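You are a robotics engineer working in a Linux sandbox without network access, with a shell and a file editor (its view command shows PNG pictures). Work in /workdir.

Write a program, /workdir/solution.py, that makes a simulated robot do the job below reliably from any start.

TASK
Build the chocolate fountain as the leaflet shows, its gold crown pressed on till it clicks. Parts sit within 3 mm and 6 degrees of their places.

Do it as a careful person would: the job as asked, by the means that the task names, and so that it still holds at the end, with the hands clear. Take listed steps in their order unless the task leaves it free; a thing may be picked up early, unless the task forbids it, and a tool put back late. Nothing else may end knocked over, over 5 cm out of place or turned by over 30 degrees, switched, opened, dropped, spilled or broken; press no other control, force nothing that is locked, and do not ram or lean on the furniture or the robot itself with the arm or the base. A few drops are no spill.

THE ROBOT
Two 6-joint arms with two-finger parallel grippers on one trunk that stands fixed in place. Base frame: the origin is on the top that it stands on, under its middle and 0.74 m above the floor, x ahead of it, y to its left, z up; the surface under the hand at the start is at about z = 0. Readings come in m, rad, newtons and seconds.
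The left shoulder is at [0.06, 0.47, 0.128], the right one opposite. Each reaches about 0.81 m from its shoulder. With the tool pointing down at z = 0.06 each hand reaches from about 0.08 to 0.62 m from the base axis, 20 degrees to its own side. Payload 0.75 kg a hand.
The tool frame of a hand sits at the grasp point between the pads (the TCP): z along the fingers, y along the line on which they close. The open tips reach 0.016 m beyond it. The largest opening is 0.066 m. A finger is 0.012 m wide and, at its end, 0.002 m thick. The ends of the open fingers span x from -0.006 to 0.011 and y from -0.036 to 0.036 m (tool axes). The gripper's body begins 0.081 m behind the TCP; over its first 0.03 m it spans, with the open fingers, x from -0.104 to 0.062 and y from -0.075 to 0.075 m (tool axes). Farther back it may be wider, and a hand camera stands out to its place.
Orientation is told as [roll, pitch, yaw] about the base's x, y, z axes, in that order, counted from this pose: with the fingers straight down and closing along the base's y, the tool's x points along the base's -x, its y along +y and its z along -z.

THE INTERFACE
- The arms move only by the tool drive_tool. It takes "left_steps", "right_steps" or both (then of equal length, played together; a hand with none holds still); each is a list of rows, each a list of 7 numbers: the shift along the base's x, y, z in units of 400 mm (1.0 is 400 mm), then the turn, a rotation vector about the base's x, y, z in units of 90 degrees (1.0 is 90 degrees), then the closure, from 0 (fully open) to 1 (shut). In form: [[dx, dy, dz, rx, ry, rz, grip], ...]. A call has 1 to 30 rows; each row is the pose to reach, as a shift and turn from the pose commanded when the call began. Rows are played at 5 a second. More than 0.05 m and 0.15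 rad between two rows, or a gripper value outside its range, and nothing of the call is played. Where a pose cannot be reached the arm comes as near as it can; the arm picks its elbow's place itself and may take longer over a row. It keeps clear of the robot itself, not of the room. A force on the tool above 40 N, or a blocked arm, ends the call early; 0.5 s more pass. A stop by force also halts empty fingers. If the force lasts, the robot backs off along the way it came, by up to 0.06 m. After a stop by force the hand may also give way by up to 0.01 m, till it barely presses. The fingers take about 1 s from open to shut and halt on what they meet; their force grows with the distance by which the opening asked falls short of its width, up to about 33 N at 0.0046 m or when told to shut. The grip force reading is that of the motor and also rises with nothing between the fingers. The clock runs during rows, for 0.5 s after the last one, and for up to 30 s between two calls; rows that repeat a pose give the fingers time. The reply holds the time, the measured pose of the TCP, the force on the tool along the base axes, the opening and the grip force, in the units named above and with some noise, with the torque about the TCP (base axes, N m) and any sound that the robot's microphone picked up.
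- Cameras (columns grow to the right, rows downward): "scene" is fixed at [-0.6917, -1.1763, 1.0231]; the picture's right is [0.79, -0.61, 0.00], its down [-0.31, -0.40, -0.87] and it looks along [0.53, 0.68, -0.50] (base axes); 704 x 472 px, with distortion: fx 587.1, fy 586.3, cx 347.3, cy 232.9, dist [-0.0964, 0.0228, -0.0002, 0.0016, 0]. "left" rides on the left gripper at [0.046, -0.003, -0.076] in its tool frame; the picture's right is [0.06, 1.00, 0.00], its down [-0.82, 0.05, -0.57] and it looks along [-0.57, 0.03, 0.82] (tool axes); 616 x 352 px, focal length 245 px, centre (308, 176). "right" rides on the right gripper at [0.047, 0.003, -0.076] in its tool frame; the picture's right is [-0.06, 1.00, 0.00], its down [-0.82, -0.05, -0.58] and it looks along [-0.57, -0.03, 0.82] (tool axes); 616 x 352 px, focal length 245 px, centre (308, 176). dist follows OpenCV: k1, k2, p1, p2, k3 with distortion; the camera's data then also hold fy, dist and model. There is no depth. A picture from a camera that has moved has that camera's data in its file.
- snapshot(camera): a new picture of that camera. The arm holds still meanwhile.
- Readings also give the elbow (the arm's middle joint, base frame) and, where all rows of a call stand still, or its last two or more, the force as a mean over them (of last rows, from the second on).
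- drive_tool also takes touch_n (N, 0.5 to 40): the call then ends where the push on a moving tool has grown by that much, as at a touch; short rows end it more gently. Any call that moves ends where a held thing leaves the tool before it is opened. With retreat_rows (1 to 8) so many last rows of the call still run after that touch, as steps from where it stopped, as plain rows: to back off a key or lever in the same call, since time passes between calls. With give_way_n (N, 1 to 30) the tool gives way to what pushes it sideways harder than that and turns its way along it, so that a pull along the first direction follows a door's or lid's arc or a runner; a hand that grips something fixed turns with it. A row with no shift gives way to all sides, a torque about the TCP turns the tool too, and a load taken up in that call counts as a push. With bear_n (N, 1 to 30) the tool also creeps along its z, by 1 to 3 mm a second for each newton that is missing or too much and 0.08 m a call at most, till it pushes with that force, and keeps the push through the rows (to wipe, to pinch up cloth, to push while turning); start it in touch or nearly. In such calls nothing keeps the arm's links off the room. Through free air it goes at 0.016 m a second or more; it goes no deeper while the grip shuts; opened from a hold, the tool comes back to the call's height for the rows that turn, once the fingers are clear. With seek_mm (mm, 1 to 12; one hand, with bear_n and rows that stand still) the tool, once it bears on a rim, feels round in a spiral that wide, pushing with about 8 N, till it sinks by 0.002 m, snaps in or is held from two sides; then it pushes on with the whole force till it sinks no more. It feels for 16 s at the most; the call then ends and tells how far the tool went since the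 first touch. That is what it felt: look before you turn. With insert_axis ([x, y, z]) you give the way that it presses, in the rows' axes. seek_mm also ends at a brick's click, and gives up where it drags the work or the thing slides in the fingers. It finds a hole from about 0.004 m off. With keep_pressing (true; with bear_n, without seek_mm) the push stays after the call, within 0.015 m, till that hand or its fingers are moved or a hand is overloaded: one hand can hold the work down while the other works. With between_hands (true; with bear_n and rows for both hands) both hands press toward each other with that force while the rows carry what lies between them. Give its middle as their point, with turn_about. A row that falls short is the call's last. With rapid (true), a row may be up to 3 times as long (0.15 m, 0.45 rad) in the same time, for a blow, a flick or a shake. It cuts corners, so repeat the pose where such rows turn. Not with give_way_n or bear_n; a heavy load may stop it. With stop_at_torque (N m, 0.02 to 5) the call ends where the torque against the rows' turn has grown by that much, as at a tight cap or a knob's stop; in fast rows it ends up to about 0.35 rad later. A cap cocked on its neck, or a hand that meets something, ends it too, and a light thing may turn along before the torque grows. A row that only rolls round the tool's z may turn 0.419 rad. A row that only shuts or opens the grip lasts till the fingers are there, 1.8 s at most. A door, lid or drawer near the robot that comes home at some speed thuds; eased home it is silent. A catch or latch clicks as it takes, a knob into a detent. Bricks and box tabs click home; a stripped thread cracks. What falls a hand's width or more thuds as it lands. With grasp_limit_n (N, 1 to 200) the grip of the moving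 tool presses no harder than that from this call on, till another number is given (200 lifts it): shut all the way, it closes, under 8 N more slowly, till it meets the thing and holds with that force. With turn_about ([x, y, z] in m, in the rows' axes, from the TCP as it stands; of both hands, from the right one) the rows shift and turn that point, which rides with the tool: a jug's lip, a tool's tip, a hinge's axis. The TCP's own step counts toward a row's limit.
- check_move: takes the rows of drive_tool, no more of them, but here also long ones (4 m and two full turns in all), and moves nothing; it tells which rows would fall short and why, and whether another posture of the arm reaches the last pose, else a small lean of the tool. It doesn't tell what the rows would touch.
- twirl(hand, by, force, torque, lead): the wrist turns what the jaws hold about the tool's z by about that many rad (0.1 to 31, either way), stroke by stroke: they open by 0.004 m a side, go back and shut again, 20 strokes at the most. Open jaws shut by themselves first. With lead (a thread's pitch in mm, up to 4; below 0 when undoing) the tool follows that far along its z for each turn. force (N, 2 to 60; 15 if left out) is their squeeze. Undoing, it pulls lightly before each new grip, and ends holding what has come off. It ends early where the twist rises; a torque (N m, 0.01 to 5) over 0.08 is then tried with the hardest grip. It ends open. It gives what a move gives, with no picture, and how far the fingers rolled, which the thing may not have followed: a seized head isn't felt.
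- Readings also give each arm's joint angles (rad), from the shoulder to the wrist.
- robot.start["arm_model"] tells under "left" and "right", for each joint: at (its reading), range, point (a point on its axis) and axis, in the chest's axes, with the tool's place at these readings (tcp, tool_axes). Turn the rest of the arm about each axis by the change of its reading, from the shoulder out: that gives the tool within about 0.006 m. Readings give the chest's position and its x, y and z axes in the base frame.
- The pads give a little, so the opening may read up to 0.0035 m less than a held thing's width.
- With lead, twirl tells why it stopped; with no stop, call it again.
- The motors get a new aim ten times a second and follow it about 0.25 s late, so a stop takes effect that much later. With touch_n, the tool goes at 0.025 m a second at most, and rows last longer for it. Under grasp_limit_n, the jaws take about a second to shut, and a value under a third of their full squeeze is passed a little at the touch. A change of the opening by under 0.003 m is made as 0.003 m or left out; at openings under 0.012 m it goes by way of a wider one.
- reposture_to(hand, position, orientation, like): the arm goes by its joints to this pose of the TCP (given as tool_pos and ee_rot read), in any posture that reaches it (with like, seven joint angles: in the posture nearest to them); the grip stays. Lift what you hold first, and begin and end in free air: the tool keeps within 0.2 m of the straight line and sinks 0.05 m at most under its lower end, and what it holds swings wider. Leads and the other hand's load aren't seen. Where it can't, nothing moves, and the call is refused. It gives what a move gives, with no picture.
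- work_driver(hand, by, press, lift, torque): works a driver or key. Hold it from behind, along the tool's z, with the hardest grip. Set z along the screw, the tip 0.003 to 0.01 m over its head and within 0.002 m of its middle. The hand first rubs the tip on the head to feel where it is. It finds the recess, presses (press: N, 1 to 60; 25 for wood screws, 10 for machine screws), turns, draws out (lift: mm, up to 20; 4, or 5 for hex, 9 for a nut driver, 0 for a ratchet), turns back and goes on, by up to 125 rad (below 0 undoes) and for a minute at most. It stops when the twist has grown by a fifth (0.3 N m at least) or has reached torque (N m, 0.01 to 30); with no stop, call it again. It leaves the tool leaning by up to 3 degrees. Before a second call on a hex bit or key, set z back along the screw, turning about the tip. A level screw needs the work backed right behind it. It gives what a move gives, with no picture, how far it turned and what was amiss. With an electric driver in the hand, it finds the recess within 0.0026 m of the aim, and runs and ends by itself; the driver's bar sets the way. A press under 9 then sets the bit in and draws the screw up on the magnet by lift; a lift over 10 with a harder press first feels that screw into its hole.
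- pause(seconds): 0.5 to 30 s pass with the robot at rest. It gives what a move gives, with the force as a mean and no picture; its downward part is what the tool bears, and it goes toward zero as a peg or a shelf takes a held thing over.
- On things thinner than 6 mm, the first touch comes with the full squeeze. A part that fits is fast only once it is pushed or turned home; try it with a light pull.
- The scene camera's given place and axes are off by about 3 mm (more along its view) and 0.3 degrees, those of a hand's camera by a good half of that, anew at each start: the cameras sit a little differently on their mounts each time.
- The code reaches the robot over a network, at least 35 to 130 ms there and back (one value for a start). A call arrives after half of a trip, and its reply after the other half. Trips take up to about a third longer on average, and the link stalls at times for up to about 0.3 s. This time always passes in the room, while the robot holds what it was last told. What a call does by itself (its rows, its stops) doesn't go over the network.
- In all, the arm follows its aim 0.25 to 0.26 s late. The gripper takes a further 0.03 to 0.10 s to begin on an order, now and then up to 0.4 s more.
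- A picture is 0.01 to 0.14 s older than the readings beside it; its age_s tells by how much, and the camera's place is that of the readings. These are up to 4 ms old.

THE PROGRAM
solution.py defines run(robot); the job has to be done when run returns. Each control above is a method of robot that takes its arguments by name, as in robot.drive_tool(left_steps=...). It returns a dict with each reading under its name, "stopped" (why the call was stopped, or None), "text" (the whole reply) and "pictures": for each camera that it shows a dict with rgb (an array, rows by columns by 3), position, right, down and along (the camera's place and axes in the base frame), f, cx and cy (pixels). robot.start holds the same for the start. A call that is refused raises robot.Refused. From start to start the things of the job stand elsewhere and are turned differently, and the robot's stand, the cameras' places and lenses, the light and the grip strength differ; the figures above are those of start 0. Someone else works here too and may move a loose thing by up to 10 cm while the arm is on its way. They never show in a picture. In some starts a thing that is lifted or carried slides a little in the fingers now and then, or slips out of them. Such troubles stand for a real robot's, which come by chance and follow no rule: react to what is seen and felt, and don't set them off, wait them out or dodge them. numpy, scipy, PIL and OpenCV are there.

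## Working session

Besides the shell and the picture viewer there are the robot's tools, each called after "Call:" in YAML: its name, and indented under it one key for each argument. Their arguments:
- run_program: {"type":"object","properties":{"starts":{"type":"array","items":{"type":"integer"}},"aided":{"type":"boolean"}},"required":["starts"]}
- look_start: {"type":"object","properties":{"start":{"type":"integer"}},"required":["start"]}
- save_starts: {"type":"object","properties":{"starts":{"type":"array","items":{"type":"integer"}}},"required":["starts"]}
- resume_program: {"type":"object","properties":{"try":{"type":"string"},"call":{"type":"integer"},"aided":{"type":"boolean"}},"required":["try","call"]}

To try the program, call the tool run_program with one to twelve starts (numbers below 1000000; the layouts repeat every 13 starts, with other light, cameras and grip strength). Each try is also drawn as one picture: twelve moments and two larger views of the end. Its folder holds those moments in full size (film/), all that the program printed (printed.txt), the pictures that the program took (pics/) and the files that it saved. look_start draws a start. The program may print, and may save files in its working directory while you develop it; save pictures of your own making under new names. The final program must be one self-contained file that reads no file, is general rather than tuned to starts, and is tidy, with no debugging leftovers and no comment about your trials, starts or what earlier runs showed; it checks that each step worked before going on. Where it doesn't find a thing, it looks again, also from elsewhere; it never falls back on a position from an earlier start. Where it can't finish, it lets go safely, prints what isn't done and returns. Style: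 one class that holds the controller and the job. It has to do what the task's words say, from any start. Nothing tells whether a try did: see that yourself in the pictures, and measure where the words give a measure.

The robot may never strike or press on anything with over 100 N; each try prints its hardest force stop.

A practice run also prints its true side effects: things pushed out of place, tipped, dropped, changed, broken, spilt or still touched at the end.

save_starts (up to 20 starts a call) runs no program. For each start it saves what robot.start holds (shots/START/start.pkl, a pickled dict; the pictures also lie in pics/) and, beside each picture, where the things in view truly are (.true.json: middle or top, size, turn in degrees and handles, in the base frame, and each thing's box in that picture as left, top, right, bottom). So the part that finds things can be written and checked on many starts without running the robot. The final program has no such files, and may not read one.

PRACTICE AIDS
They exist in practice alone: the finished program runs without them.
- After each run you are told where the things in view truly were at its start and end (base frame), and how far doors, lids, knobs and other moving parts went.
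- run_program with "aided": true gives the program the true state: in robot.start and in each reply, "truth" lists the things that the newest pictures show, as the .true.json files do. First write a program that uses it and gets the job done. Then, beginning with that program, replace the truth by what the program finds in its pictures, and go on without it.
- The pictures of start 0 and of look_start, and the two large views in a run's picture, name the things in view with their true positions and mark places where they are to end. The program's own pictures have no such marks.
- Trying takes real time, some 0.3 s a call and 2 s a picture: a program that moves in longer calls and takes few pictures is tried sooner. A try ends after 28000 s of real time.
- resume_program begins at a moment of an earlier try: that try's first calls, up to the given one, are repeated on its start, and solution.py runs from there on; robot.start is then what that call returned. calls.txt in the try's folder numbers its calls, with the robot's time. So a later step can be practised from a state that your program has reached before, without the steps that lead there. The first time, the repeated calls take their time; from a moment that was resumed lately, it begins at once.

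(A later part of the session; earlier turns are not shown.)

```bash
cd /workdir && cat dev/src/e_state.py dev/src/f_move.py
```

```text
# ---------------------------------------------------------------- the controller and the job

ARM_ERRORS = {
    "offset": np.array([0.9, 0.9, 0.9, 3.5, 3.5, 3.5]) * DEG,
    "sag": np.array([0.001, 0.003, 0.008, 0.008]),
    "stand": np.array([5 * MM] * 3 + [0.3 * DEG] * 2),
    "mount": np.array([1.5 * MM] * 3 + [0.2 * DEG] * 3),
    "drift": np.array([0.4 * MM] * 3 + [0.08 * DEG] * 3),
    "load": np.zeros(4),
}
READING_NOISE = np.array([0.12 * MM] * 3 + [0.03 * DEG] * 3)
GOOD_FIT, LEAST_SUPPORT = 0.42, 0.12


def spread(level, height, tilt, yaw=0.0):
    """Standard deviations of a pose, from millimetres and degrees."""
    return np.array([level * MM, level * MM, height * MM, tilt * DEG, tilt * DEG, yaw * DEG])


IN_HAND = np.array([1 * MM] * 3 + [1 * DEG] * 3)
SLIP = np.array([4 * MM, 0.5 * MM, 4 * MM, 2 * DEG, 5 * DEG, 2 * DEG])


class FountainBuilder:
    """Estimates where everything is, moves the two arms and does the steps of the leaflet."""

    def __init__(self, robot):
        self.robot = robot
        self.slots, deviations = {}, []
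        blocks = [((hand, kind), sigma) for hand in HANDS for kind, sigma in ARM_ERRORS.items()]
        for key, sigma in blocks + [(name, np.zeros(6)) for name in SHAPES]:
            self.slots[key] = slice(len(deviations), len(deviations) + len(sigma))
            deviations += list(sigma)
        self.x, self.P = np.zeros(len(deviations)), np.diag(np.square(deviations))
        self.things, self.leaflet, self.tower, self.floor = {}, None, ["base"], TALLEST_THING
        self.motors, self.gap, self.mount = {}, {}, {}
        self.grip = dict.fromkeys(HANDS, 0.0)
        self.take(robot.start)
        for hand in HANDS:
            picture = robot.start["pictures"][hand]
            axes = Rotation.from_matrix(np.array([picture[k] for k in ("right", "down", "along")]).T)
            self.mount[hand] = inverse(chain(hand, self.motors[hand])[0]) @ pose(picture["position"], axes.as_matrix())

    # ------------------------------------------------------------ what is known

    def take(self, reply):
        """Takes over the readings of a reply."""
        self.reply, motors = reply, {}
        for hand in HANDS:
            coarse = np.delete(np.array(reply[hand + "_joint angles"], float), 2)
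            R = Rotation.from_euler("xyz", reply[hand + "_ee_rot"]).as_matrix() @ FINGERS_DOWN
            fine = joint_angles(hand, pose(reply[hand + "_tool_pos"], R), np.sign(coarse[4]) or 1)
            motors[hand] = fine if np.abs(fine - coarse).max() < 0.02 else coarse
        self.assume(motors, {hand: reply[hand + "_finger_gap"] for hand in HANDS})
        return reply

    def assume(self, motors, gap):
        """Puts the arms' model into a posture. The error that the model leaves fades with the way gone."""
        for hand, before in self.motors.items():
            way = np.abs(motors[hand] - before) @ [0.5, 0.5, 0.4, 0.1, 0.2, 0.05]
            if way > 0:
                kept, slot = np.exp(-way / 0.3), self.slots[hand, "drift"]
                self.x[slot] *= kept
                self.P[slot] *= kept
                self.P[:, slot] *= kept
                self.P[slot, slot] += np.diag((1 - kept ** 2) * ARM_ERRORS["drift"] ** 2 + READING_NOISE ** 2)
        self.motors, self.gap = motors, gap

    def error(self, hand, kind):
        return self.x[self.slots[hand, kind]]

    def reset(self, key, sigma):
        slot = self.slots[key]
        self.x[slot] = self.P[slot] = self.P[:, slot] = 0
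        self.P[slot, slot] = np.diag(sigma ** 2)

    def loosen(self, key, sigma):
        self.P[self.slots[key], self.slots[key]] += np.diag(sigma ** 2)

    def play(self, hand, q):
        """By how much the links stand off the motors' angles."""
        own, load = gravity_torques(hand, q)
        return self.error(hand, "offset") + np.r_[0, self.error(hand, "sag") * own + self.error(hand, "load") * load, 0]

    def joints(self, hand):
        return self.motors[hand] + self.play(hand, self.motors[hand])

    def stand(self, hand):
        return motion(np.r_[self.error(hand, "stand"), 0], SHOULDER[hand])

    def frame(self, name):
        """The pose of a tool or a thing, and its twist about the origin per unit of each error."""
        J = np.zeros((6, len(self.x)))
        if name is None:
            return np.eye(4), J
        if name in HANDS:
            T, origins, axes = chain(name, self.joints(name))
            T, hinges = self.stand(name) @ T, np.c_[np.cross(origins, axes), axes].T
            own, load = gravity_torques(name, self.motors[name])
            columns = {"offset": hinges, "sag": hinges[:, 1:5] * own, "load": hinges[:, 1:5] * load,
                       "stand": twist_basis(SHOULDER[name])[:, :5], "drift": twist_basis(T[:3, 3])}
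            for kind, block in columns.items():
                J[:, self.slots[name, kind]] = block
            return motion(self.error(name, "drift"), T[:3, 3]) @ T, J
        return self.attached(self.things[name].parent, self.things[name].pose, name)

    def attached(self, parent, local, key):
        T, J = self.frame(parent)
        placed = T @ motion(self.x[self.slots[key]], local[:3, 3]) @ local
        J[:, self.slots[key]] = twist_basis(placed[:3, 3], T[:3, :3])
        return placed, J

    def camera(self, hand):
        return self.attached(hand, self.mount[hand], (hand, "mount"))

    def where(self, name):
        return self.frame(name)[0]

    def put(self, name, parent, T, sigma):
        """From now on a thing rides on parent (None: the table); sigma is in the parent's axes."""
        self.things[name] = Record(parent=parent, pose=inverse(self.where(parent)) @ T)
        self.reset(name, sigma)

    # ------------------------------------------------------------ seeing

    def look(self, hand):
        view = develop(self.robot.snapshot(camera=hand)["pictures"][hand])
        view.hand, view.motors, view.gap = hand, self.motors, self.gap
        return view

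    def hand_shadows(self, hand, to_camera):
        """The hands' convex pieces in the camera's frame, a little enlarged."""
        hulls = []
        for owner in HANDS:
            T, own = to_camera @ self.where(owner), owner == hand
            for corners in hand_hulls(self.gap[owner])[:4 if own else None]:
                hulls.append(half_spaces(carry(T, corners)) - [0, 0, 0, (1.2 if own else 2.5) * MM])
        return hulls

    def edges_in_view(self, view, names):
        """The points and tangents of the things' edges that nothing known hides from the camera."""
        to_camera = inverse(self.camera(view.hand)[0])
        poses = {name: to_camera @ self.where(name) for name in self.things}
        hulls, points, tangents = self.hand_shadows(view.hand, to_camera), [], []
        for name in names:
            T, eye = poses[name], inverse(poses[name])[:3, 3]
            spacing = 2.5 * np.linalg.norm(eye - UP * SHAPES[name].height / 2) / view.f
            local, along = outline(SHAPES[name], eye, spacing)
            placed = carry(T, local)
            seen = in_picture(view, placed)
            for planes in hulls:
                seen[seen] = ~hidden_by_hull(planes, placed[seen])
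            for other in poses.keys() - {name}:
                back = inverse(poses[other])
                seen[seen] = ~hidden_by_turned(SHAPES[other].section, carry(back, placed[seen]), back[:3, 3], -0.3 * MM)
            points.append(placed[seen])
            tangents.append(along[seen] @ T[:3, :3].T)
        return np.vstack(points), np.vstack(tangents)

    def in_camera(self, hand, name, centre):
        """A thing's pose in a camera's frame, and its twist about centre per unit of each error."""
        (camera, J_camera), (T, J) = self.camera(hand), self.frame(name)
        basis = twist_basis(carry(camera, centre[None])[0], camera[:3, :3])
        return inverse(camera) @ T, np.linalg.solve(basis, J - J_camera)

    def measure(self, view, *names, least=GOOD_FIT):
        """Fits things to a picture as one piece that moves as the first, and learns from a good fit.

        Returns the share of their edges that was found, or None if too little of them is in view.
        """
        now = self.motors, self.gap
        self.assume(view.motors, view.gap)
        fit = self.fit(view, names)
        if fit and fit.score >= least:
            self.learn(view.hand, names[0], fit)
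        self.assume(*now)
        return fit and fit.score

    def follow(self, view, name, sigma):
        """Like measure, for a thing that may have been moved by about sigma; tells whether it was seen."""
        steady, before = self.fit(view, [name]), self.P.copy()
        self.loosen(name, sigma)
        fit = self.fit(view, [name])
        if not fit or fit.score < steady.score + 0.06:
            fit, self.P = steady, before
        if fit and fit.score >= GOOD_FIT * SHAPES[name].clarity:
            self.learn(view.hand, name, fit)
            return True
        self.P = before
        return False

    def fit(self, view, names):
        points, tangents = self.edges_in_view(view, names)
        if len(points) < 25:
            return None
        centre = points.mean(0)
        start, J = self.in_camera(view.hand, names[0], centre)
        size, away = np.linalg.norm(points - centre, axis=1).mean(), np.linalg.norm(centre)
        pixel, sight = away / view.f, np.r_[centre / away, 0, 0, 0]
        noise = (np.diag([(0.1 * MM) ** 2 + (0.15 * pixel) ** 2] * 3 + [(0.3 * pixel / size) ** 2] * 3)
                 + np.outer(sight, sight) * (0.25 * pixel * away / size) ** 2)
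        doubt = J @ self.P @ J.T + noise
        prior = np.linalg.inv(1.5 * doubt)
        fits = [refine(view, points, tangents, centre, prior, twist, (3, 3, 2, 1.5))
                for twist in likely_twists(view, points[::2], tangents[::2], centre, doubt)]
        best = max(fits, key=lambda fit: fit.score - 0.004 * fit.surprise)
        best.centre, best.noise, best.pose = centre, noise, motion(best.twist, centre) @ start
        best.pull, best.count = prior @ best.twist, len(points)
        return best

    def learn(self, hand, name, fit):
        """The iterated Kalman update by a fitted pose."""
        before, H = self.x.copy(), fit.information
        for _ in range(3):
            T, J = self.in_camera(hand, name, fit.centre)
            gain = self.P @ J.T @ np.linalg.inv(np.eye(6) + H @ (J @ self.P @ J.T + fit.noise))
            self.x = before + gain @ (H @ (twist_between(T, fit.pose, fit.centre) + J @ (self.x - before)) + fit.pull)
        self.P = self.P - gain @ H @ J @ self.P
        self.P = (self.P + self.P.T) / 2

    # ------------------------------------------------------------ planning

    def held(self, hand):
        return next((name for name, thing in self.things.items() if thing.parent == hand), None)

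    def reach(self, hand, T, bend):
        """Joint angles that truly bring the tool to the poses T; NaN where they come too near a limit."""
        q = joint_angles(hand, inverse(self.stand(hand)) @ T, bend)
        motors = q - self.error(hand, "offset")
        fine = ((motors > JOINT_LOW + 0.1) & (motors < JOINT_HIGH - 0.1)).all(-1) & (motors[..., 2] > 0.55)
        return np.where(fine[..., None], q, np.nan)

    def balls(self, hand, q, gap=None):
        """Balls that cover the fingers, the palm, the forearm, the upper arm and what is held."""
        groups = list(arm_balls(hand, q, self.gap[hand] if gap is None else gap))
        name = self.held(hand)
        if name:
            cover = surface_balls(SHAPES[name])
            centres = carry(chain(hand, q)[0] @ inverse(self.where(hand)) @ self.where(name), cover[:, :3])
            groups.append(np.concatenate([centres, np.broadcast_to(cover[:, 3:], centres[..., :1].shape)], -1))
        stand = self.stand(hand)
        return [np.concatenate([carry(stand, group[..., :3]), group[..., 3:]], -1) for group in groups]

    def clearance(self, hand, q, near=(), gap=None, avoid=None):
        """The least free space round an arm in each posture.

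        The fingers and their load may come close to the things named in near, and then to the table;
        the hand is steered by sight of these things, so the space to them counts threefold.
        avoid are balls to keep away from; by default the other arm as it stands.
        """
        fingers, palm, forearm, upper, *load = self.balls(hand, q, gap)
        front, back = np.concatenate([fingers, *load], -2), np.concatenate([palm, forearm], -2)
        both = np.concatenate([front, back], -2)
        whole = np.concatenate([both, upper[..., 3:, :]], -2)
        x, y, z, radius = np.moveaxis(whole, -1, 0)
        low = back if near else both
        own = np.linalg.norm(both[..., :-forearm.shape[-2], None, :3] - upper[..., None, :, :3], axis=-1)
        spaces = [low[..., 2] - low[..., 3] - self.floor, TABLE[0][1] - x - radius,
                  np.maximum(np.minimum(TABLE[1][1] - y, y - TABLE[1][0]), z - CLUTTER_HEIGHT) - radius,
                  own.min(-1) - 0.04 - both[..., :-forearm.shape[-2], 3]]
        spaces += [distance_to(shape, T, both[..., :3]) - both[..., 3] for shape, T in FIXTURES]
        for name, thing in self.things.items():
            if thing.parent not in HANDS:
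                balls, worth = (back, 3) if name in near else (whole, 1)
                spaces.append(worth * (distance_to(SHAPES[name], self.where(name), balls[..., :3]) - balls[..., 3]))
        if self.leaflet is not None:
            local = carry(inverse(self.leaflet), whole[..., :3])
            spaces.append((local @ LEAFLET_HULL[:, :3].T + LEAFLET_HULL[:, 3]).max(-1) - radius - 0.01)
        if avoid is None:
            avoid = np.vstack(self.balls(OTHER[hand], self.joints(OTHER[hand])))
        least = np.min([space.min(-1) for space in spaces], axis=0)
        return np.minimum(least, ball_gap(whole, avoid)) if len(avoid) else least

    def rate(self, hand, T, wanted=0.03, **conditions):
        """For each sequence of poses, its best joint angles, its clearance and how well it suits the arm."""
        q = np.stack([self.reach(hand, T, bend) for bend in (1, -1)])
        with np.errstate(invalid="ignore"):
            fine = ((np.abs(q[..., 4]) > 0.22).all(-1) & (np.abs(q[..., 3]) < 2.3).all(-1)
                    & (np.abs(np.diff(q, axis=-2)) < 1.2).all((-1, -2)))
        space, merit = np.full((2,) + fine.shape, -np.inf)
        if fine.any():
            good = q[fine]
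            space[fine] = self.clearance(hand, good, **conditions).min(-1)
            merit[fine] = (np.minimum(space[fine], wanted) + 0.02 * np.minimum(np.abs(good[..., 4]).min(-1), 0.55)
                           + 0.02 * np.minimum(good[..., 2].min(-1), 1.3)
                           - 0.002 * np.abs(good[..., [3, 5]]).mean(-2).sum(-1)
                           + 0.02 * np.minimum(np.minimum(good - JOINT_LOW, JOINT_HIGH - good).min((-1, -2)), 0.5))
        best = merit.argmax(0), np.arange(len(T))
        return q[best], space[best], merit[best]

    def route(self, hand, goal, margin=0.03):
        """Postures that lead to goal, with more free space the farther they lie from both ends."""
        start = self.joints(hand)
        ends = self.clearance(hand, np.array([start, goal])) - 3 * MM

        def raised(q, height):
            same = self.reach(hand, shifted(self.stand(hand) @ chain(hand, q)[0], height * UP), np.sign(q[4]))
            return same if np.abs(same - q).max() < 1.5 else q - [0, 2 * height, 0, 0, 0, 0]

        def slack(stops):
            q = np.vstack([np.linspace(a, b, 2 + int(np.abs(b - a).max() / 0.04)) for a, b in zip(stops, stops[1:])])
            way = np.r_[0, np.linalg.norm(np.diff(chain(hand, q)[0][:, :3, 3], axis=0), axis=1).cumsum()]
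            needed = np.minimum(margin, np.minimum(ends[0] + 0.1 * way, ends[1] + 0.1 * (way[-1] - way)))
            return (self.clearance(hand, q) - needed).min()

        options = [[start, goal]]
        for height in (0.06, 0.13, 0.2, 0.28):
            a, b = raised(start, height), raised(goal, height)
            options += [[start, a, goal], [start, b, goal], [start, a, b, goal]]
        random = np.random.default_rng(0)
        for _ in range(60):
            a, b = (raised(q, random.uniform(0, 0.2)) for q in (start, goal))
            via = (a + b) / 2 + random.normal([0, -0.3, 0, 0, 0, 0], [0.3, 0.3, 0.3, 0.4, 0.4, 0.4])
            options.append([start, a, np.clip(via, JOINT_LOW + 0.3, JOINT_HIGH - 0.3), b, goal])
        slacks = []
        for stops in options:
            slacks.append(slack(stops))
            if slacks[-1] >= 0:
                break
        if max(slacks) < -0.4 * margin:
            raise RuntimeError(f"the {hand} arm has no free way")
        return options[int(np.argmax(slacks))]

    # ------------------------------------------------------------ moving

    def aim(self, hand, q):
        """The motor angles to ask for, so that the links come to rest at q."""
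        return q - self.play(hand, q) - [0, SHOULDER_GIVE * gravity_torques(hand, q)[0][0], 0, 0, 0, 0]

    def travel(self, hand, goal):
        """Goes through free air to a posture."""
        stops = self.route(hand, goal)
        for a, b in zip(stops, stops[1:]):
            for q in np.linspace(a, b, 2 + int((np.abs(b - a) * [1, 1, 1, 0.5, 0.7, 0.4]).max() / 0.7))[1:]:
                motors = self.aim(hand, q)
                T = chain(hand, motors)[0]
                self.check(hand, self.robot.reposture_to(
                    hand=hand, position=T[:3, 3].tolist(), like=np.insert(motors, 2, 0).tolist(),
                    orientation=Rotation.from_matrix(T[:3, :3] @ FINGERS_DOWN).as_euler("xyz").tolist()))

    def drive(self, hand, shifts, turns=None, **options):
        """Plays rows of shifts and turns, counted from the pose now commanded."""
        turns = np.zeros_like(shifts) if turns is None else turns
        rows = np.c_[np.divide(shifts, 0.4), np.divide(turns, np.pi / 2), np.full(len(shifts), self.grip[hand])]
        return self.check(hand, self.robot.drive_tool(**{hand + "_steps": rows.tolist()}, **options))

    def check(self, hand, reply):
        self.take(reply)
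        name = self.held(hand)
        if name and self.gap[hand] < PARTS[name].width - 6 * MM:
            raise RuntimeError(f"the {name} has left the fingers")
        if reply["stopped"]:
            raise RuntimeError(f"the {hand} arm was stopped: {reply['stopped']}")
        return reply

    def shift(self, hand, step, turn=np.zeros(3), pace=10 * MM):
        """Moves the tool in a straight line, by pace in each row."""
        count = int(min(29, 1 + max(np.linalg.norm(step) / pace, np.linalg.norm(turn) / 0.05)))
        share = np.minimum(np.arange(1, count + 2) / count, 1)[:, None]
        return self.drive(hand, share * step, share * turn)

    def steer(self, hand, goal, slack=1.5 * DEG, pace=10 * MM):
        """Moves the tool by what it lacks of the pose goal; a turn smaller than slack is left out."""
        now = self.where(hand)
        twist = twist_between(now, goal, now[:3, 3])
        return self.shift(hand, twist[:3], twist[3:] * (np.linalg.norm(twist[3:]) > slack), pace)

    def go(self, hand, goal, within, pace=10 * MM):
        """Steers again and again, since the joints' friction holds the tool back; tells whether it got there."""
        for _ in range(6):
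            if np.linalg.norm(self.where(hand)[:3, 3] - goal[:3, 3]) < within:
                return True
            self.steer(hand, goal, pace=pace)
        return False

    def open_to(self, hand, gap):
        self.grip[hand] = float(np.clip(1 - gap / OPENING, 0, 1))
        self.drive(hand, np.zeros((1, 3)))

    def posture(self, hand, heading, radius, height, tilt):
        """Joint angles with the tool at radius from the shoulder; heading counts toward the robot's middle."""
        yaw = -SIDE[hand] * heading * DEG
        place = SHOULDER[hand] * [1, 1, 0] + [radius * np.cos(yaw), radius * np.sin(yaw), height]
        return joint_angles(hand, pose(place, attitude(yaw, tilt * DEG)), 1)

    def rest(self, hand):
        self.travel(hand, self.posture(hand, *REST))

    def face(self, hand, target, yaw, dip, distance, margin=0.035, **conditions):
        """Aims a camera at target, as nearly as it can along that yaw and dip and from that distance.

        The target shows beside the fingers. Tells whether there was room.
        """
        mount = self.mount[hand]
        sight = mount[:3, :3] @ [0, -np.sin(SIGHT_OFF_FINGERS), np.cos(SIGHT_OFF_FINGERS)]
        aside, steeper, farther = (axis.ravel() for axis in np.meshgrid(
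            np.arange(-90, 91, 15) * DEG, np.arange(-8, 25, 8) * DEG, np.arange(0, 0.2, 0.022)))
        R = attitude(yaw + aside, np.pi / 2 - dip - steeper - np.arctan2(-sight[0], sight[2]))
        places = target - np.einsum("nij,nj->ni", R, mount[:3, 3] + (distance + farther)[:, None] * sight)
        q, space, merit = self.rate(hand, pose(places, R)[:, None], margin + 5 * MM, **conditions)
        merit -= 0.1 * farther + 0.015 * np.abs(aside) + 0.025 * np.abs(steeper)
        best = np.where(space > margin, merit, -np.inf).argmax()
        if space[best] > margin:
            self.travel(hand, q[best, 0])
        return space[best] > margin
```

```bash
cd /workdir && cat dev/src/g_find.py
```

```text
    # ------------------------------------------------------------ finding the things

    def survey(self, hands=HANDS, turn=0):
        """Pictures of the table from above."""
        views = []
        for hand in hands:
            self.rest(OTHER[hand])
            for heading, *others in SURVEY:
                self.travel(hand, self.posture(hand, heading + turn, *others))
                views.append(self.look(hand))
        return views

    def locate(self, views):
        """Notes in each view where its camera was and which pixels the hands leave free."""
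        now = self.motors, self.gap
        for view in views:
            self.motors, self.gap = view.motors, view.gap
            view.camera = self.camera(view.hand)[0]
            pixels = grid((2, view.size[0]), (2, view.size[1]), 4)
            rays = 0.3 * ((pixels - np.r_[view.centre, 0]) / view.f + UP)
            hidden = np.any([hidden_by_hull(planes, rays)
                             for planes in self.hand_shadows(view.hand, inverse(view.camera))], axis=0)
            view.free = cv2.resize((~hidden).astype(np.uint8).reshape(len(np.unique(pixels[:, 1])), -1),
                                   tuple(view.size), interpolation=cv2.INTER_NEAREST) > 0
            view.soft = cv2.GaussianBlur(view.directions, (0, 0), 1.3)
        self.motors, self.gap = now
        return views

    def find_base(self, views):
        """Takes the biggest red patch on the table for the base."""
        patches = [(0, None)]
        for view in self.locate(views):
            red = cv2.morphologyEx(tint_map(view, "red").astype(np.uint8), cv2.MORPH_OPEN, np.ones((2, 2)))
            for contour in cv2.findContours(red, cv2.RETR_EXTERNAL, cv2.CHAIN_APPROX_SIMPLE)[0]:
                corners = (cv2.convexHull(contour)[:, 0] - view.centre) / view.f
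                rays = np.c_[corners, np.ones(len(corners))] @ view.camera[:3, :3].T
                if len(rays) > 4 and unit(rays)[:, 2].max() < -0.35:
                    spots = view.camera[:3, 3] + rays * (0.04 - view.camera[2, 3]) / rays[:, 2:]
                    middle, sides, _ = cv2.minAreaRect(spots[:, :2].astype(np.float32))
                    if TABLE[0][0] < middle[0] < TABLE[0][1] and TABLE[1][0] < middle[1] < TABLE[1][1]:
                        patches.append((min(sides), middle))
        width, middle = max(patches, key=lambda patch: patch[0])
        if width > 0.09:
            self.put("base", None, pose([*middle, 0]), spread(25, 0, 0))
        return width > 0.09

    def look_round(self, hand, target, distance, angles):
        """Yields views of target; angles are pairs of a yaw off the shoulder's line and a dip, in degrees."""
        for side, dip in angles:
            if self.face(hand, target, yaw_of(target - SHOULDER[hand]) + side * DEG, dip * DEG, distance):
                yield self.look(hand)

    def calibrate(self, hand):
        """Learns an arm's errors by looking at the base from several sides; returns the views that showed it."""
        views = self.look_round(hand, self.where("base")[:3, 3] + 0.05 * UP, 0.22, CALIBRATION)
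        good = [view for view in views if (self.measure(view, "base", least=0.6) or 0) >= 0.6]
        if len(good) < 2:
            raise RuntimeError(f"the {hand} camera cannot make out the base")
        return good

    def read_label(self, views):
        """Turns the base so that its x axis points to its label, as a corner of its hexagonal spindle does."""
        T, angles = self.where("base"), np.arange(360) * DEG
        redness, count = np.zeros((2, 360))
        for view, height in itertools.product(self.locate(views), LABEL_HEIGHTS):
            points = carry(T, ring(LABEL_RADIUS, height, angles))
            colours, seen = read_map(view, view.image, carry(inverse(view.camera), points))
            seen &= (unit(view.camera[:3, 3] - points) * (ring(1, 0, angles) @ T[:3, :3].T)).sum(1) > 0.25
            redness += seen * (colours[:, 0] > 1.35 * colours[:, 1])
            count += seen
        label = (count - 2 * redness) / (count + 1)
        score = sum(np.roll(label, shift) for shift in range(-LABEL_SPAN // 2, LABEL_SPAN // 2 + 1))
        self.things["base"].pose[:3, :3] @= about(2, angles[score.argmax()])

    def find(self, views, names, xs=TABLE[0], ys=TABLE[1]):
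        """Puts those of the things on the table that the views show; returns the names of the others."""
        self.locate(views)
        places, candidates = grid(xs, ys, 4 * MM), []
        for name in names:
            self.things.pop(name, None)
        standing = [(self.where(name)[:3, 3], SHAPES[name].radius)
                    for name, thing in self.things.items() if thing.parent is None]
        standing += [(T[:3, 3], 0.8 * shape.radius) for shape, T in FIXTURES]
        for name in names:
            apart = [np.linalg.norm(places - spot, axis=1) > 0.9 * (radius + SHAPES[name].radius)
                     for spot, radius in standing]
            candidates += [(score, name, place)
                           for score, place in likely_places(views, SHAPES[name], places[np.all(apart, axis=0)])]
        for score, name, place in sorted(candidates, key=lambda candidate: -candidate[0]):
            free = all(np.linalg.norm(place - spot) > 0.85 * (radius + SHAPES[name].radius) for spot, radius in standing)
            if score > LEAST_SUPPORT and free and name not in self.things:
                self.put(name, None, pose(place), spread(2.5, 0.1, 0.1))
                standing.append((place, SHAPES[name].radius))
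        return [name for name in names if name not in self.things]

    def find_leaflet(self, views):
        places, best = grid((0.3, TABLE[0][1]), (-0.5, 0.5), 5 * MM), (LEAST_SUPPORT / 2, None)
        for yaw in np.arange(-10, 11, 2) * DEG:
            support, share = np.sum([leaflet_support(view, places, yaw) for view in views], axis=0)
            score = support / (share + 1)
            if score.max() > best[0]:
                best = score.max(), pose(places[score.argmax()], about(2, yaw))
        self.leaflet = best[1]

    def explore(self):
        """Finds the base, learns the arms' errors from it and finds all the parts."""
        views = self.survey()
        if not self.find_base(views):
            views += self.survey(turn=12)
            if not self.find_base(views):
                raise RuntimeError("the base is not to be seen")
        close = []
        for hand in HANDS[::-1]:
            self.rest(OTHER[hand])
            close += self.calibrate(hand)
            self.rest(hand)
        self.read_label(close)
        missing = self.find(views, [name for name in SHAPES if name not in ("base", "auger")])
        self.find_leaflet(views)
        for view in views:
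            for name in self.things:
                if np.linalg.norm(self.where(name)[:3, 3] - view.camera[:3, 3]) < 0.48:
                    self.measure(view, name, least=0.55)
        if "holder" in self.things:
            self.put("auger", "holder", shifted(self.where("holder"), SHAPES["holder"].height * UP), spread(0.5, 0.5, 1))
        self.floor = 0
        return missing


    def search(self, name):
        """Looks for a thing that has left its place: first round that place, then all over the table."""
        last, self.floor = self.where(name)[:3, 3] * [1, 1, 0], TALLEST_THING
        hand = min(HANDS, key=lambda hand: np.linalg.norm(last - SHOULDER[hand]))
        self.rest(OTHER[hand])
        views = list(self.look_round(hand, last, 0.3, ((0, 60), (45, 55), (-45, 55))))
        if self.find(views, [name], *(last[:2, None] + [-0.15, 0.15])):
            raise RuntimeError(f"the {name} is not to be found")
        for view in views:
            self.measure(view, name, least=0.55)
        self.floor = 0
```

```bash
cd /workdir && cat dev/src/h_pick.py dev/src/i_place.py
```

```text
    # ------------------------------------------------------------ picking up

    def grasps(self, name, foot, yaws, tilt):
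        """Tool poses that grip an upright part from the directions yaws."""
        R, past = attitude(yaws, tilt), PARTS[name].depth * np.sin(tilt) - PAD_WIDTH / 2 * np.cos(tilt)
        return pose(foot + ring(past, PARTS[name].tip, yaws) - R @ FINGER_CORNER, R)

    def seat(self, name):
        return self.where("base")[:3, 3] + PARTS[name].seat * UP

    def hover(self, name):
        """The height over its seat at which a part is well clear of the tower."""
        top = max(self.where(below)[2, 3] + SHAPES[below].height for below in self.tower)
        return top + 0.035 - PARTS[name].seat

    def way_down(self, name, seated):
        """For tool poses with the part on its seat: the ways from above the tower to there and away."""
        high = self.hover(name) * UP
        return np.stack([shifted(seated, high), shifted(seated, high / 2), seated, backed(seated, 0.07)], 1)

    def allowed(self, hand, q, margin):
        """Whether the robot lets a hand come into a posture, and by margin nearer to its own foot."""
        now, T = chain(hand, self.motors[hand])[0], chain(hand, self.aim(hand, q))[0]
        step = T[:3, 3] - now[:3, 3] + margin * (unit((SHOULDER[hand] - T[:3, 3]) * [1, 1, 0]) - UP)
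        row = np.r_[step / 0.4, rotation_vector(T[:3, :3] @ now[:3, :3].T) / (np.pi / 2), 0]
        return "no clear posture" not in self.robot.check_move(**{hand + "_steps": [row.tolist()]})["text"]

    def plan(self, name):
        """Chooses the hand, the lean of its fingers and the side from which it takes a part."""
        yaws, options = np.arange(0, 360, 7.5) * DEG, []
        near = (name, "holder") if self.things[name].parent == "holder" else (name,)
        for hand, tilt in itertools.product(HANDS, PARTS[name].tilts):
            way = self.way_down(name, self.grasps(name, self.seat(name), yaws, tilt))
            _, room, ease = self.rate(hand, way, near=self.tower, gap=PARTS[name].width, avoid=())
            grasp = self.grasps(name, self.where(name)[:3, 3], yaws, tilt)
            way = np.stack([backed(grasp, APPROACH[0]), backed(grasp, APPROACH[1]), grasp, shifted(grasp, LIFT * UP)], 1)
            q, space, merit = self.rate(hand, way, near=near, gap=OPENING, avoid=())
            space = np.minimum(space, room[ease.argmax()])
            merit += ease.max() + 2 * np.minimum(space, 12 * MM) + 0.01 * min(tilt, 30 * DEG)
            options += [Record(hand=hand, tilt=tilt, yaw=yaws[i], q=q[i], space=space[i], merit=merit[i])
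                        for i in np.flatnonzero(space > 3 * MM)]
        options.sort(key=lambda option: -option.merit)
        for margin in (8 * MM, 3 * MM, 0):
            for option in options[:40]:
                if self.allowed(option.hand, option.q[2], margin):
                    return option
        raise RuntimeError(f"no hand can get at the {name}")

    def read_thread(self, view):
        """Finds how the auger is turned, from the height of its thread."""
        parent, T, scores = self.things["auger"].parent, self.where("auger"), {}
        for yaw in np.arange(0, 360, 30) * DEG:
            self.put("auger", parent, T @ pose(np.zeros(3), about(2, yaw)), spread(0.5, 0.5, 1, 12))
            fit = self.fit(view, ["auger"])
            scores[yaw] = fit.score - 0.004 * fit.surprise if fit else 0
        self.put("auger", parent, T @ pose(np.zeros(3), about(2, max(scores, key=scores.get))), spread(0.5, 0.5, 1, 15))

    def pick(self, name):
        """Takes a part from the table and lifts it; returns the hand."""
        plan, spec = self.plan(name), PARTS[name]
        hand, standing = plan.hand, "holder" if self.things[name].parent == "holder" else name
        self.rest(OTHER[hand])
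        self.open_to(hand, OPENING)
        if self.face(hand, self.where(name)[:3, 3], plan.yaw, 55 * DEG, 0.3):
            if not self.follow(self.look(hand), standing, spread(6, 0, 0)):
                raise RuntimeError(f"the {name} is not where it was")
        self.travel(hand, plan.q[0])
        for back in APPROACH:
            view = self.look(hand)
            seen = self.follow(view, standing, spread(6, 0, 0))
            if standing != name:
                if back == APPROACH[1]:
                    self.read_thread(view)
                seen |= back != APPROACH[0] and self.follow(view, name, spread(1, 0.5, 1, 5))
            if not seen:
                raise RuntimeError(f"the {name} is not where it was")
            goal = self.grasps(name, self.where(name)[:3, 3], np.array([plan.yaw]), plan.tilt)[0]
            self.steer(hand, backed(goal, back))
        self.go(hand, goal, 1.2 * MM)
        self.open_to(hand, 0)
        if not spec.width - 6 * MM < self.gap[hand] < spec.width + 3 * MM:
            raise RuntimeError(f"the fingers have no proper hold of the {name}")
        self.put(name, hand, self.where(name), IN_HAND)
        self.follow(self.look(hand), name, SLIP)
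        self.reset((hand, "load"), 1.5 * ARM_ERRORS["sag"])
        self.go(hand, shifted(self.where(hand), LIFT * UP), 12 * MM, pace=5 * MM)
        self.check_hold(hand, name)
        return hand

    def check_hold(self, hand, name):
        if not self.follow(self.look(hand), name, SLIP):
            raise RuntimeError(f"the {name} is not to be seen in the fingers")

    # ------------------------------------------------------------ putting on

    def bring(self, hand, name):
        """Carries the held part over the tower; returns the balls that the arm sweeps from there on."""
        turns = np.arange(30, 360, 60 if name == "auger" else 7.5) * DEG + yaw_of(self.where("base")[:3, 0])
        hold = inverse(self.where(name)) @ self.where(hand)
        way = self.way_down(name, pose(self.seat(name), about(2, turns)) @ hold)
        q, space, merit = self.rate(hand, way, near=self.tower, avoid=())
        best = merit.argmax()
        if space[best] < 0:
            raise RuntimeError(f"the {name} cannot be put on as it is held")
        self.travel(hand, q[best, 0])
        self.check_hold(hand, name)
        return np.concatenate(self.balls(hand, q[best]), 1).reshape(-1, 4)

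    def watch(self, eye, target, swept):
        """Puts a camera where it sees target crosswise to the other hand, and keeps out of that one's way."""
        own = yaw_of(target - SHOULDER[eye])
        crosswise = own + wrap(yaw_of(self.where(OTHER[eye])[:3, 1]) - own, np.pi)
        if not self.face(eye, target, crosswise, 22 * DEG, 0.16, 0.025, avoid=swept):
            raise RuntimeError(f"the {eye} hand finds no place to watch from")

    def observe(self, hand, name, onto):
        """Looks with both cameras at the tower and the part that is being put on."""
        self.check_hold(hand, name)
        view = self.look(OTHER[hand])
        self.measure(view, *self.tower)
        for thing in (onto, name):
            self.measure(view, thing, least=GOOD_FIT * SHAPES[thing].clarity)

    def misfit(self, name, onto, gate):
        """A part's height over its seat, the level way from its mouth to the gate, and the turn that rights it."""
        spec, T, below = PARTS[name], self.where(name), self.where(onto)
        mouth = T[:3, 3] + spec.mouth * T[:3, 2]
        centre = below[:3, 3] + below[:3, 2] * (spec.seat + gate + spec.mouth - below[2, 3])
        turn = np.cross(T[:3, 2], UP)
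        if name == "auger":
            turn[2] = wrap(yaw_of(self.where("base")[:3, 0]) + 30 * DEG - yaw_of(T[:3, 0]), 60 * DEG)
        return Record(height=mouth[2] - spec.mouth - spec.seat, mouth=mouth, aside=(centre - mouth) * [1, 1, 0], turn=turn)

    def line_up(self, hand, name, onto, gate):
        """Lowers the held part in ever smaller steps to just above a gate, upright and on its axis."""
        seen_at = np.inf
        for _ in range(40):
            left = self.misfit(name, onto, gate).height - gate
            if left < 0.65 * seen_at - 1 * MM:
                self.observe(hand, name, onto)
                seen_at = left
            misfit = self.misfit(name, onto, gate)
            left = misfit.height - gate
            if left < 1.3 * MM:
                return
            turn = misfit.turn * (left > 10 * MM and np.linalg.norm(misfit.turn) > 0.7 * DEG)
            step = (misfit.aside * (0.9 if left > 10 * MM else 0.6) - np.clip(0.3 * left, 1 * MM, 25 * MM) * UP
                    + np.cross(turn, self.where(hand)[:3, 3] - misfit.mouth))
            self.shift(hand, step, turn, pace=6 * MM)

    def enter(self, hand, name, onto, gate):
        """Pushes the mouth through a gate; feels for the hole if the part stands on the rim."""
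        self.shift(hand, -6 * MM * UP, pace=3 * MM)
        self.observe(hand, name, onto)
        if self.misfit(name, onto, gate).height > gate - 2.5 * MM:
            self.drive(hand, np.zeros((3, 3)), bear_n=5, seek_mm=3, insert_axis=[0, 0, -1])
            self.observe(hand, name, onto)
        if self.misfit(name, onto, gate).height > gate - 2.5 * MM:
            raise RuntimeError(f"the {name} does not go onto the {onto}")

    def settle(self, hand, name, onto, gate):
        """Lowers the part till it is on its seat or goes no farther."""
        for _ in range(8):
            height = self.misfit(name, onto, gate).height
            if height < 0.5 * MM:
                return
            self.shift(hand, -min(height + 1 * MM, 12 * MM) * UP, pace=4 * MM)
            self.observe(hand, name, onto)
            if self.misfit(name, onto, gate).height > height - 0.2 * min(height, 12 * MM):
                return

    def put_on(self, hand, name):
        spec, swept = PARTS[name], self.bring(hand, name)
        for onto, gate in spec.gates:
            self.watch(OTHER[hand], self.seat(name) + (gate + spec.mouth) * UP, swept)
            self.line_up(hand, name, onto, gate)
            self.enter(hand, name, onto, gate)
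        self.settle(hand, name, *spec.gates[-1])
        self.release(hand, name)

    def release(self, hand, name):
        T = self.where(name)
        self.put(name, "base", T, spread(0.6, 1, 0.8, 5 * (name == "auger")))
        self.reset((hand, "load"), ARM_ERRORS["load"])
        self.open_to(hand, PARTS[name].width + 14 * MM)
        self.go(hand, backed(self.where(hand), 0.07), 12 * MM, pace=6 * MM)
        self.tower.append(name)
        for eye in HANDS:
            view = self.look(eye)
            self.measure(view, *self.tower[:-1])
            self.follow(view, name, spread(1, 6, 2))
```

```bash
cd /workdir && cat dev/debug.py dev/build.py dev/off.py dev/ed.py tmp/r2.py tmp/r6.py tmp/show.py; ls runs
```

```text
import pickle, time, os, traceback
np.set_printoptions(precision=1, suppress=True, linewidth=200)
NAMES={'base':'fountain base','basin':'fountain basin','auger':'auger','holder':'auger holder','column':'fountain column','large tier':'large fountain tier','medium tier':'medium fountain tier','small tier':'small fountain tier','crown':'fountain crown','guide':'auger guide','leaflet':'fountain leaflet'}
LOG=open('log.txt','w')
def log(*a): print(*a,file=LOG,flush=True)
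class Spy:
    def __init__(s,robot,n=0):
        s._r=robot; s.n=n; s.start=robot.start; s.Refused=robot.Refused; s.T={}; s.pic=None; s.note(robot.start)
    def note(s,r):
        for t in r.get('truth') or []: s.T[t['name']]=t
    def __getattr__(s,k):
        f=getattr(s._r,k)
        def g(**kw):
            s.n+=1; r=f(**kw); s.note(r)
            if k=='snapshot': s.pic=r['pictures'][kw['camera']]
            else:
                extra=[l for l in r['text'].split('\n') if l and not l.startswith(('left_','right_','chest','time_s')) and 'joints allow' not in l]
                if extra or r.get('stopped'): log('   !',s.n,k,r.get('stopped'),extra)
            return r
        return g
class Debug(FountainBuilder):
    verbose=True; views=None
    def look(s,hand):
        v=super().look(hand); v.n=s.robot.n; v.pic=s.robot.pic
        if s.views is None: s.views=[]
        s.views.append(dict(n=v.n,hand=hand,motors=v.motors,gap=v.gap,pic={k:x for k,x in v.pic.items() if k!='rgb'},state=s.state(),truth=dict(s.robot.T)))
        os.makedirs('v',exist_ok=True); np.save(f'v/{v.n}.npy',v.pic['rgb'])
        return v
    def fit(s,view,names):
        f=super().fit(view,names)
        if s.verbose: log(f'    fit {view.n} {view.hand} {names[0]}+{len(names)-1}', 'none' if f is None else f'n{f.count} sc {f.score:.2f} sur {f.surprise:.1f} {f.twist[:3]*1e3} {f.twist[3:]/DEG}')
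        return f
    def plan(s,name):
        p=super().plan(name); log(f'PLAN {name} {p.hand} tilt {p.tilt/DEG:.0f} yaw {p.yaw/DEG:.0f} space {p.space*1e3:.0f} q {p.q[2]/DEG}'); return p
    def drive(s,hand,shifts,turns=None,**o):
        a=s.where(hand)
        try: return super().drive(hand,shifts,turns,**o)
        finally:
            b=s.where(hand); tw=twist_between(a,b,a[:3,3]); name=s.held(hand)
            log(f'  drive {s.robot.n} {hand} cmd {shifts[-1]*1e3} {"" if turns is None else turns[-1]/DEG} got {tw[:3]*1e3} {tw[3:]/DEG} gap {s.gap[hand]*1e3:.1f} F {np.array(s.reply[hand+"_ft_force"])} {o or ""}',s.mis(name) if name else '')
    onto=None
    def misfit(s,name,*a):
        s.onto=a; return super().misfit(name,*a)
    def mis(s,name):
        m=FountainBuilder.misfit(s,name,*(s.onto or PARTS[name].gates[0]))
        return '' if np.linalg.norm(m.aside)>0.03 else f'| h {m.height*1e3:.1f} aside {m.aside[0]*1e3:.2f} {m.aside[1]*1e3:.2f} turn {m.turn[:2]/DEG}'+(f' yaw {yaw_of(s.where(name)[:3,0])/DEG:.1f}' if name=='auger' else '')
    def observe(s,hand,name,*a,**k):
        r=super().observe(hand,name,*a,**k); log('  OBS',s.robot.n,s.mis(name)); return r
    def state(s): return pickle.dumps({k:v for k,v in s.__dict__.items() if k not in('robot','views','reply')})
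    def mark(s,tag):
        log(f'MARK {tag} call {s.robot.n}'); print(f'MARK {tag} call {s.robot.n} t={s.reply["time_s"]}'); open(f'state_{s.robot.n}.pkl','wb').write(s.state())
    @classmethod
    def resume(c,robot,path):
        s=c.__new__(c); s.robot=Spy(robot,int(path.split('_')[-1][:-4])); s.__dict__.update(pickle.load(open(path,'rb'))); s.reply={'time_s':0}; return s
    def dump(s): pickle.dump(s.views,open('views.pkl','wb'))
    def compare(s):
        for n in s.things:
            t=s.robot.T.get(NAMES[n]); T=s.where(n)
            if t: c=T[:3,3]+T[:3,2]*t['size'][2]/2; print('  ',n,T[:3,3]*1e3,'err',(c-t['centre'])*1e3,'tilt %.1f/%s'%(tilt_of(T)/DEG,t['tilt']),'yaw %.0f/%s'%(np.arctan2(T[1,0],T[0,0])/DEG,t['yaw']))
        t=s.robot.T.get('fountain leaflet')
        if s.leaflet is not None and t: print('   leaflet',s.leaflet[:2,3]*1e3,np.arctan2(s.leaflet[1,0],s.leaflet[0,0])/DEG,t['centre'],t['yaw'])
import glob,sys
src=''.join(open(f).read() for f in sorted(glob.glob('/workdir/dev/src/[a-y]_*.py')))
open('/workdir/dev/main.py','w').write(src)
if len(sys.argv)>1:
    extra='' if sys.argv[1]=='final' else '\n\n'+open('/workdir/dev/debug.py').read()+'\n\n'+open(sys.argv[1]).read()
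    open('/workdir/solution.py','w').write(src+extra)
import sys,pickle,time; sys.path.insert(0,'/workdir/dev')
from main import *
from sheet import sheet
np.set_printoptions(precision=2,suppress=True,linewidth=200)
NAMES={'base':'fountain base','basin':'fountain basin','auger':'auger','holder':'auger holder','column':'fountain column','large tier':'large fountain tier','medium tier':'medium fountain tier','small tier':'small fountain tier','crown':'fountain crown','guide':'auger guide','leaflet':'fountain leaflet'}
def overlay(b,view,names,sc=2,half=None):
    now=b.motors,b.gap; b.motors,b.gap=view.motors,view.gap
    P,_=b.edges_in_view(view,names); b.motors,b.gap=now
    im=cv2.resize(view.image.clip(0,255).astype(np.uint8),None,fx=sc,fy=sc,interpolation=cv2.INTER_CUBIC); U=(project(view,P)+0.5)*sc-0.5
    for a in U[::2]: cv2.circle(im,tuple(int(x) for x in np.round(a*8)),5,(0,255,0),-1,cv2.LINE_AA,3)
    if half and len(U):
        m=((U.min(0)+U.max(0))/2).astype(int); k=half*sc; im=cv2.copyMakeBorder(im,k,k,k,k,0)[m[1]:m[1]+2*k,m[0]:m[0]+2*k]
    return np.ascontiguousarray(im[::-1,::-1])
def oldlog(run):
    L=pickle.load(open(f'/workdir/runs/{run}/log.pkl','rb')); T={}
    for l in L[::-1]:
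        for t in l.get('truth') or []: T[t['name']]=t
    s=int(run.split('start')[1])%13; st=pickle.load(open(f'/workdir/shots/{s}/start.pkl','rb'))
    b=FountainBuilder(Record(start=st))
    def view(l):
        b.take(l['last']); v=develop(l['pic']); v.hand,v.motors,v.gap=l['cam'],b.motors,b.gap; return v
    return L,T,b,view
import glob
def loadrun(run):
    d=glob.glob(f'/workdir/runs/{run}*')[0]; V=pickle.load(open(d+'/views.pkl','rb')); out=[]
    for r in V:
        v=develop({**r['pic'],'rgb':np.load(f"{d}/v/{r['n']}.npy")}); v.hand,v.motors,v.gap,v.n,v.state,v.truth=r['hand'],r['motors'],r['gap'],r['n'],r['state'],r['truth']; out.append(v)
    return out
def builder(state):
    b=FountainBuilder.__new__(FountainBuilder); b.__dict__.update(pickle.loads(state)); return b
def sub(f,a,b):
    f='/workdir/dev/src/'+f if not f.startswith('/') else f
    import glob
    f=glob.glob(f+'*')[0]
    s=open(f).read(); assert s.count(a)==1,(f,a,s.count(a)); open(f,'w').write(s.replace(a,b))
def run(robot):
    b=Debug(Spy(robot)); t=time.process_time()
    try:
        print('missing',b.explore()); b.mark('explored')
        for name in PARTS:
            h=b.pick(name); b.mark('picked '+name); b.put_on(h,name); b.mark('placed '+name)
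    except Exception: traceback.print_exc()
    b.compare(); print('cpu',time.process_time()-t); b.dump()
def run(robot):
    b=Debug.resume(robot,'/workdir/runs/020_start0/state_276.pkl'); t=time.process_time()
    try:
        for name in list(PARTS)[3:]:
            try: h=b.pick(name)
            except RuntimeError as e:
                print(e); b.search(name); h=b.pick(name)
            b.mark('picked '+name); b.put_on(h,name); b.mark('placed '+name)
    except Exception: traceback.print_exc()
    b.compare(); print('cpu',time.process_time()-t); b.dump()
import sys; sys.path.insert(0,'/workdir/dev')
from off import *
V=loadrun(sys.argv[1]); ns=eval(sys.argv[2]); ims=[]
for i,v in enumerate(V):
    if v.n in ns:
        b=builder(V[min(i+1,len(V)-1)].state if len(sys.argv)>4 and sys.argv[4]=='next' else v.state)
        im=overlay(b,v,list(b.things),2) if (len(sys.argv)<4 or sys.argv[3]!='raw') else cv2.resize(v.image.clip(0,255).astype(np.uint8)[::-1,::-1],None,fx=2,fy=2,interpolation=cv2.INTER_CUBIC)
        cv2.putText(im,f'{v.n} {v.hand}',(5,25),0,0.8,(255,255,0),2); ims.append(im)
sheet(ims,'/workdir/tmp/s.png',2 if len(ims)>1 else 1,0.75 if len(ims)>1 else 1)
002_start1
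003_start0
004_start0
005_start0
006_start7
006_start8
007_start10
008_start7
009_start7
010_start7
011_start7
012_start0
012_start2
012_start3
013_start0
014_start0
015_start0
016_start0
017_start0
018_start0
019_start0
020_start0
021_start0
```

```bash
cd /workdir && cat runs/021_start0/log.txt | cut -c1-260; cat runs/021_start0/printed.txt | tail -30; ls runs/021_start0 runs/021_start0/film; ls /workdir /workdir/tmp | head -120
```

```text
   ! 277 check_move None ['every row is in reach']
PLAN large tier right tilt 54 yaw 22 space 34 q [ 74.8   6.3 144.2  77.5 -40.9 -36.3]
  drive 280 right cmd [0. 0. 0.]  got [ 0.1 -1.  -0. ] [-0.1 -0.  -0.2] gap 66.1 F [ 3.6  8.1 -3.1]  
    fit 282 right large tier+0 n324 sc 0.76 sur 0.6 [ 0.7 -0.1  0.6] [-0.  -0.  -0.1]
    fit 282 right large tier+0 n324 sc 0.76 sur 0.1 [ 0.7 -0.1  0.6] [-0.1 -0.1 -0.1]
    fit 287 right large tier+0 n352 sc 0.71 sur 1.0 [0.1 0.4 0.1] [ 0.4 -0.  -0. ]
    fit 287 right large tier+0 n352 sc 0.71 sur 0.9 [0.1 0.4 0.1] [ 0.4 -0.  -0. ]
  drive 288 right cmd [-0.4 -2.2 -3.6] [-0. -0. -0.] got [-0.5 -4.  -4.3] [-0.5 -0.1 -0.3] gap 66.1 F [1.8 0.9 5.2]  
    fit 289 right large tier+0 n353 sc 0.74 sur 0.6 [0.1 0.1 0.1] [ 0.3 -0.  -0. ]
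    fit 289 right large tier+0 n353 sc 0.74 sur 0.5 [0.1 0.1 0.1] [ 0.3 -0.  -0. ]
  drive 290 right cmd [ 33.8  15.8 -25.6] [-0. -0.  0.] got [ 32.7  11.  -27.9] [-0.7 -0.4  0. ] gap 66.1 F [-2.5 -8.1  2.8]  
    fit 291 right large tier+0 n452 sc 0.65 sur 1.9 [0.1 0.7 0.5] [ 0. -0.  0.]
    fit 291 right large tier+0 n452 sc 0.65 sur 1.2 [0.1 0.7 0.5] [ 0. -0.  0.]
  drive 292 right cmd [ 21.6  13.3 -13. ] [ 0. -0.  0.] got [ 21.   13.  -13.3] [ 0. -0.  0.] gap 66.1 F [-4.3 -7.8  3.1]  
    fit 293 right large tier+0 n520 sc 0.59 sur 0.4 [ 0.2 -0.1 -0.2] [-0.1 -0.  -0. ]
    fit 293 right large tier+0 n520 sc 0.59 sur 0.1 [ 0.2 -0.1 -0.2] [-0.1  0.  -0. ]
  drive 294 right cmd [ 13.8   6.  -10.3] [ 0. -0.  0.] got [13.5  5.9 -9.9] [ 0.   0.1 -0.1] gap 66.1 F [-4.4 -7.6  4.7]  
  drive 295 right cmd [0. 0. 0.]  got [ 0.2  0.3 -0. ] [-0. -0. -0.] gap 52.8 F [-2.  -8.2  2.9]  
    fit 296 right large tier+0 n521 sc 0.69 sur 0.6 [ 1.1  0.1 -0.2] [ 0.1 -0.3 -0.1]
    fit 296 right large tier+0 n521 sc 0.68 sur 0.6 [ 1.1  0.1 -0.1] [-0.  -1.1 -0.1]
  drive 297 right cmd [ 0. -0. 60.] [0. 0. 0.] got [-0.8  0.6 48.2] [-1.3  0.8  0.2] gap 52.8 F [-0.2  0.5 -9.2]  
    fit 298 right large tier+0 n526 sc 0.68 sur 2.7 [ 0.   0.1 -0.4] [-0.3 -0.6  0.3]
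    fit 298 right large tier+0 n526 sc 0.65 sur 1.8 [ 0.2  0.  -0.4] [-0.5 -3.6  0.3]
MARK picked large tier call 298
   ! 299 reposture_to stopped (right hand): the held thing left the tool; the commanded pose is now the measured one ['heard: thud', 'stopped (right hand): the held thing left the tool; the commanded pose is now the measured one']
    b.mark('picked '+name); b.put_on(h,name); b.mark('placed '+name)
                            ~~~~~~~~^^^^^^^^
  File "solution.py", line 1304, in put_on
    spec, swept = PARTS[name], self.bring(hand, name)
                               ~~~~~~~~~~^^^^^^^^^^^^
  File "solution.py", line 1236, in bring
    self.travel(hand, q[best, 0])
    ~~~~~~~~~~~^^^^^^^^^^^^^^^^^^
  File "solution.py", line 921, in travel
    self.check(hand, self.robot.reposture_to(
    ~~~~~~~~~~^^^^^^^^^^^^^^^^^^^^^^^^^^^^^^^
        hand=hand, position=T[:3, 3].tolist(), like=np.insert(motors, 2, 0).tolist(),
        ^^^^^^^^^^^^^^^^^^^^^^^^^^^^^^^^^^^^^^^^^^^^^^^^^^^^^^^^^^^^^^^^^^^^^^^^^^^^^
        orientation=Rotation.from_matrix(T[:3, :3] @ FINGERS_DOWN).as_euler("xyz").tolist()))
        ^^^^^^^^^^^^^^^^^^^^^^^^^^^^^^^^^^^^^^^^^^^^^^^^^^^^^^^^^^^^^^^^^^^^^^^^^^^^^^^^^^^^^
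  File "solution.py", line 935, in check
    raise RuntimeError(f"the {name} has left the fingers")
RuntimeError: the large tier has left the fingers
   base [371.8  -0.8   0. ] err [-3.2 -0.8 -0.5] tilt 0.0/0 yaw 178/-90.0
   large tier [ 280.1 -173.2  140.4] err [ -8.1  -0.6 140.4] tilt 2.2/0 yaw -1/-74.0
   crown [196.   14.6  -0. ] err [-4.  -1.4 -0. ] tilt 0.0/0 yaw -0/160.0
   medium tier [ 267.7 -335.5   -0. ] err [-3.3 -1.5 -0.5] tilt 0.0/0 yaw -0/89.0
   basin [371.7  -1.5  69.6] err [-3.3 -1.5 -0.9] tilt 0.1/0 yaw -54/-139.0
   holder [185.1 400.7   0. ] err [-0.9 -0.3 -0.5] tilt 0.0/0 yaw -0/-90.0
   small tier [ 481.6 -171.8   -0. ] err [-3.4 -1.8 -0. ] tilt 0.0/0 yaw 0/-71.0
   guide [ 479.8 -285.9   -0. ] err [-3.2 -1.9 -0. ] tilt 0.0/0 yaw -0/-136.0
   column [372.2  -1.2  73.6] err [-3.8 -1.2 -0.9] tilt 0.0/0 yaw -79/102.0
   auger [371.8  -1.  101.5] err [-3.1 -1.  -1. ] tilt 0.1/0 yaw -33/-32.0
   leaflet [560. 325.] -2.0 [0.56, 0.327, 0.133] -91.0
cpu 2.520927118
runs/021_start0:
calls.txt
film
film.png
log.txt
pics
printed.txt
solution.py
state_298.pkl
v
views.pkl

runs/021_start0/film:
00_0s.png
01_16s.png
02_32s.png
03_49s.png
04_92s.png
05_112s.png
06_139s.png
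07_164s.png
08_194s.png
09_228s.png
10_267s.png
11_312s.png
/workdir:
dev
pics
runs
shots
solution.py
start0
tmp

/workdir/tmp:
aug.py
b1.py
b2.py
b3.py
b4.py
b5.py
b6.py
cov.py
db.py
f1.py
fm.py
fr.py
k.py
mask_006_start7_left.npy
mask_006_start7_right.npy
mask_006_start8_left.npy
mask_006_start8_right.npy
ov.py
ov0.png
ov1.png
r1.py
r2.py
r3.py
r4.py
r5.py
r6.py
s.png
s1.png
show.py
t1.py
t10.py
t11.py
t2.py
t3.py
t4.py
t5.py
t6.py
t7.py
t8.py
t9.py
truecams.pkl
```

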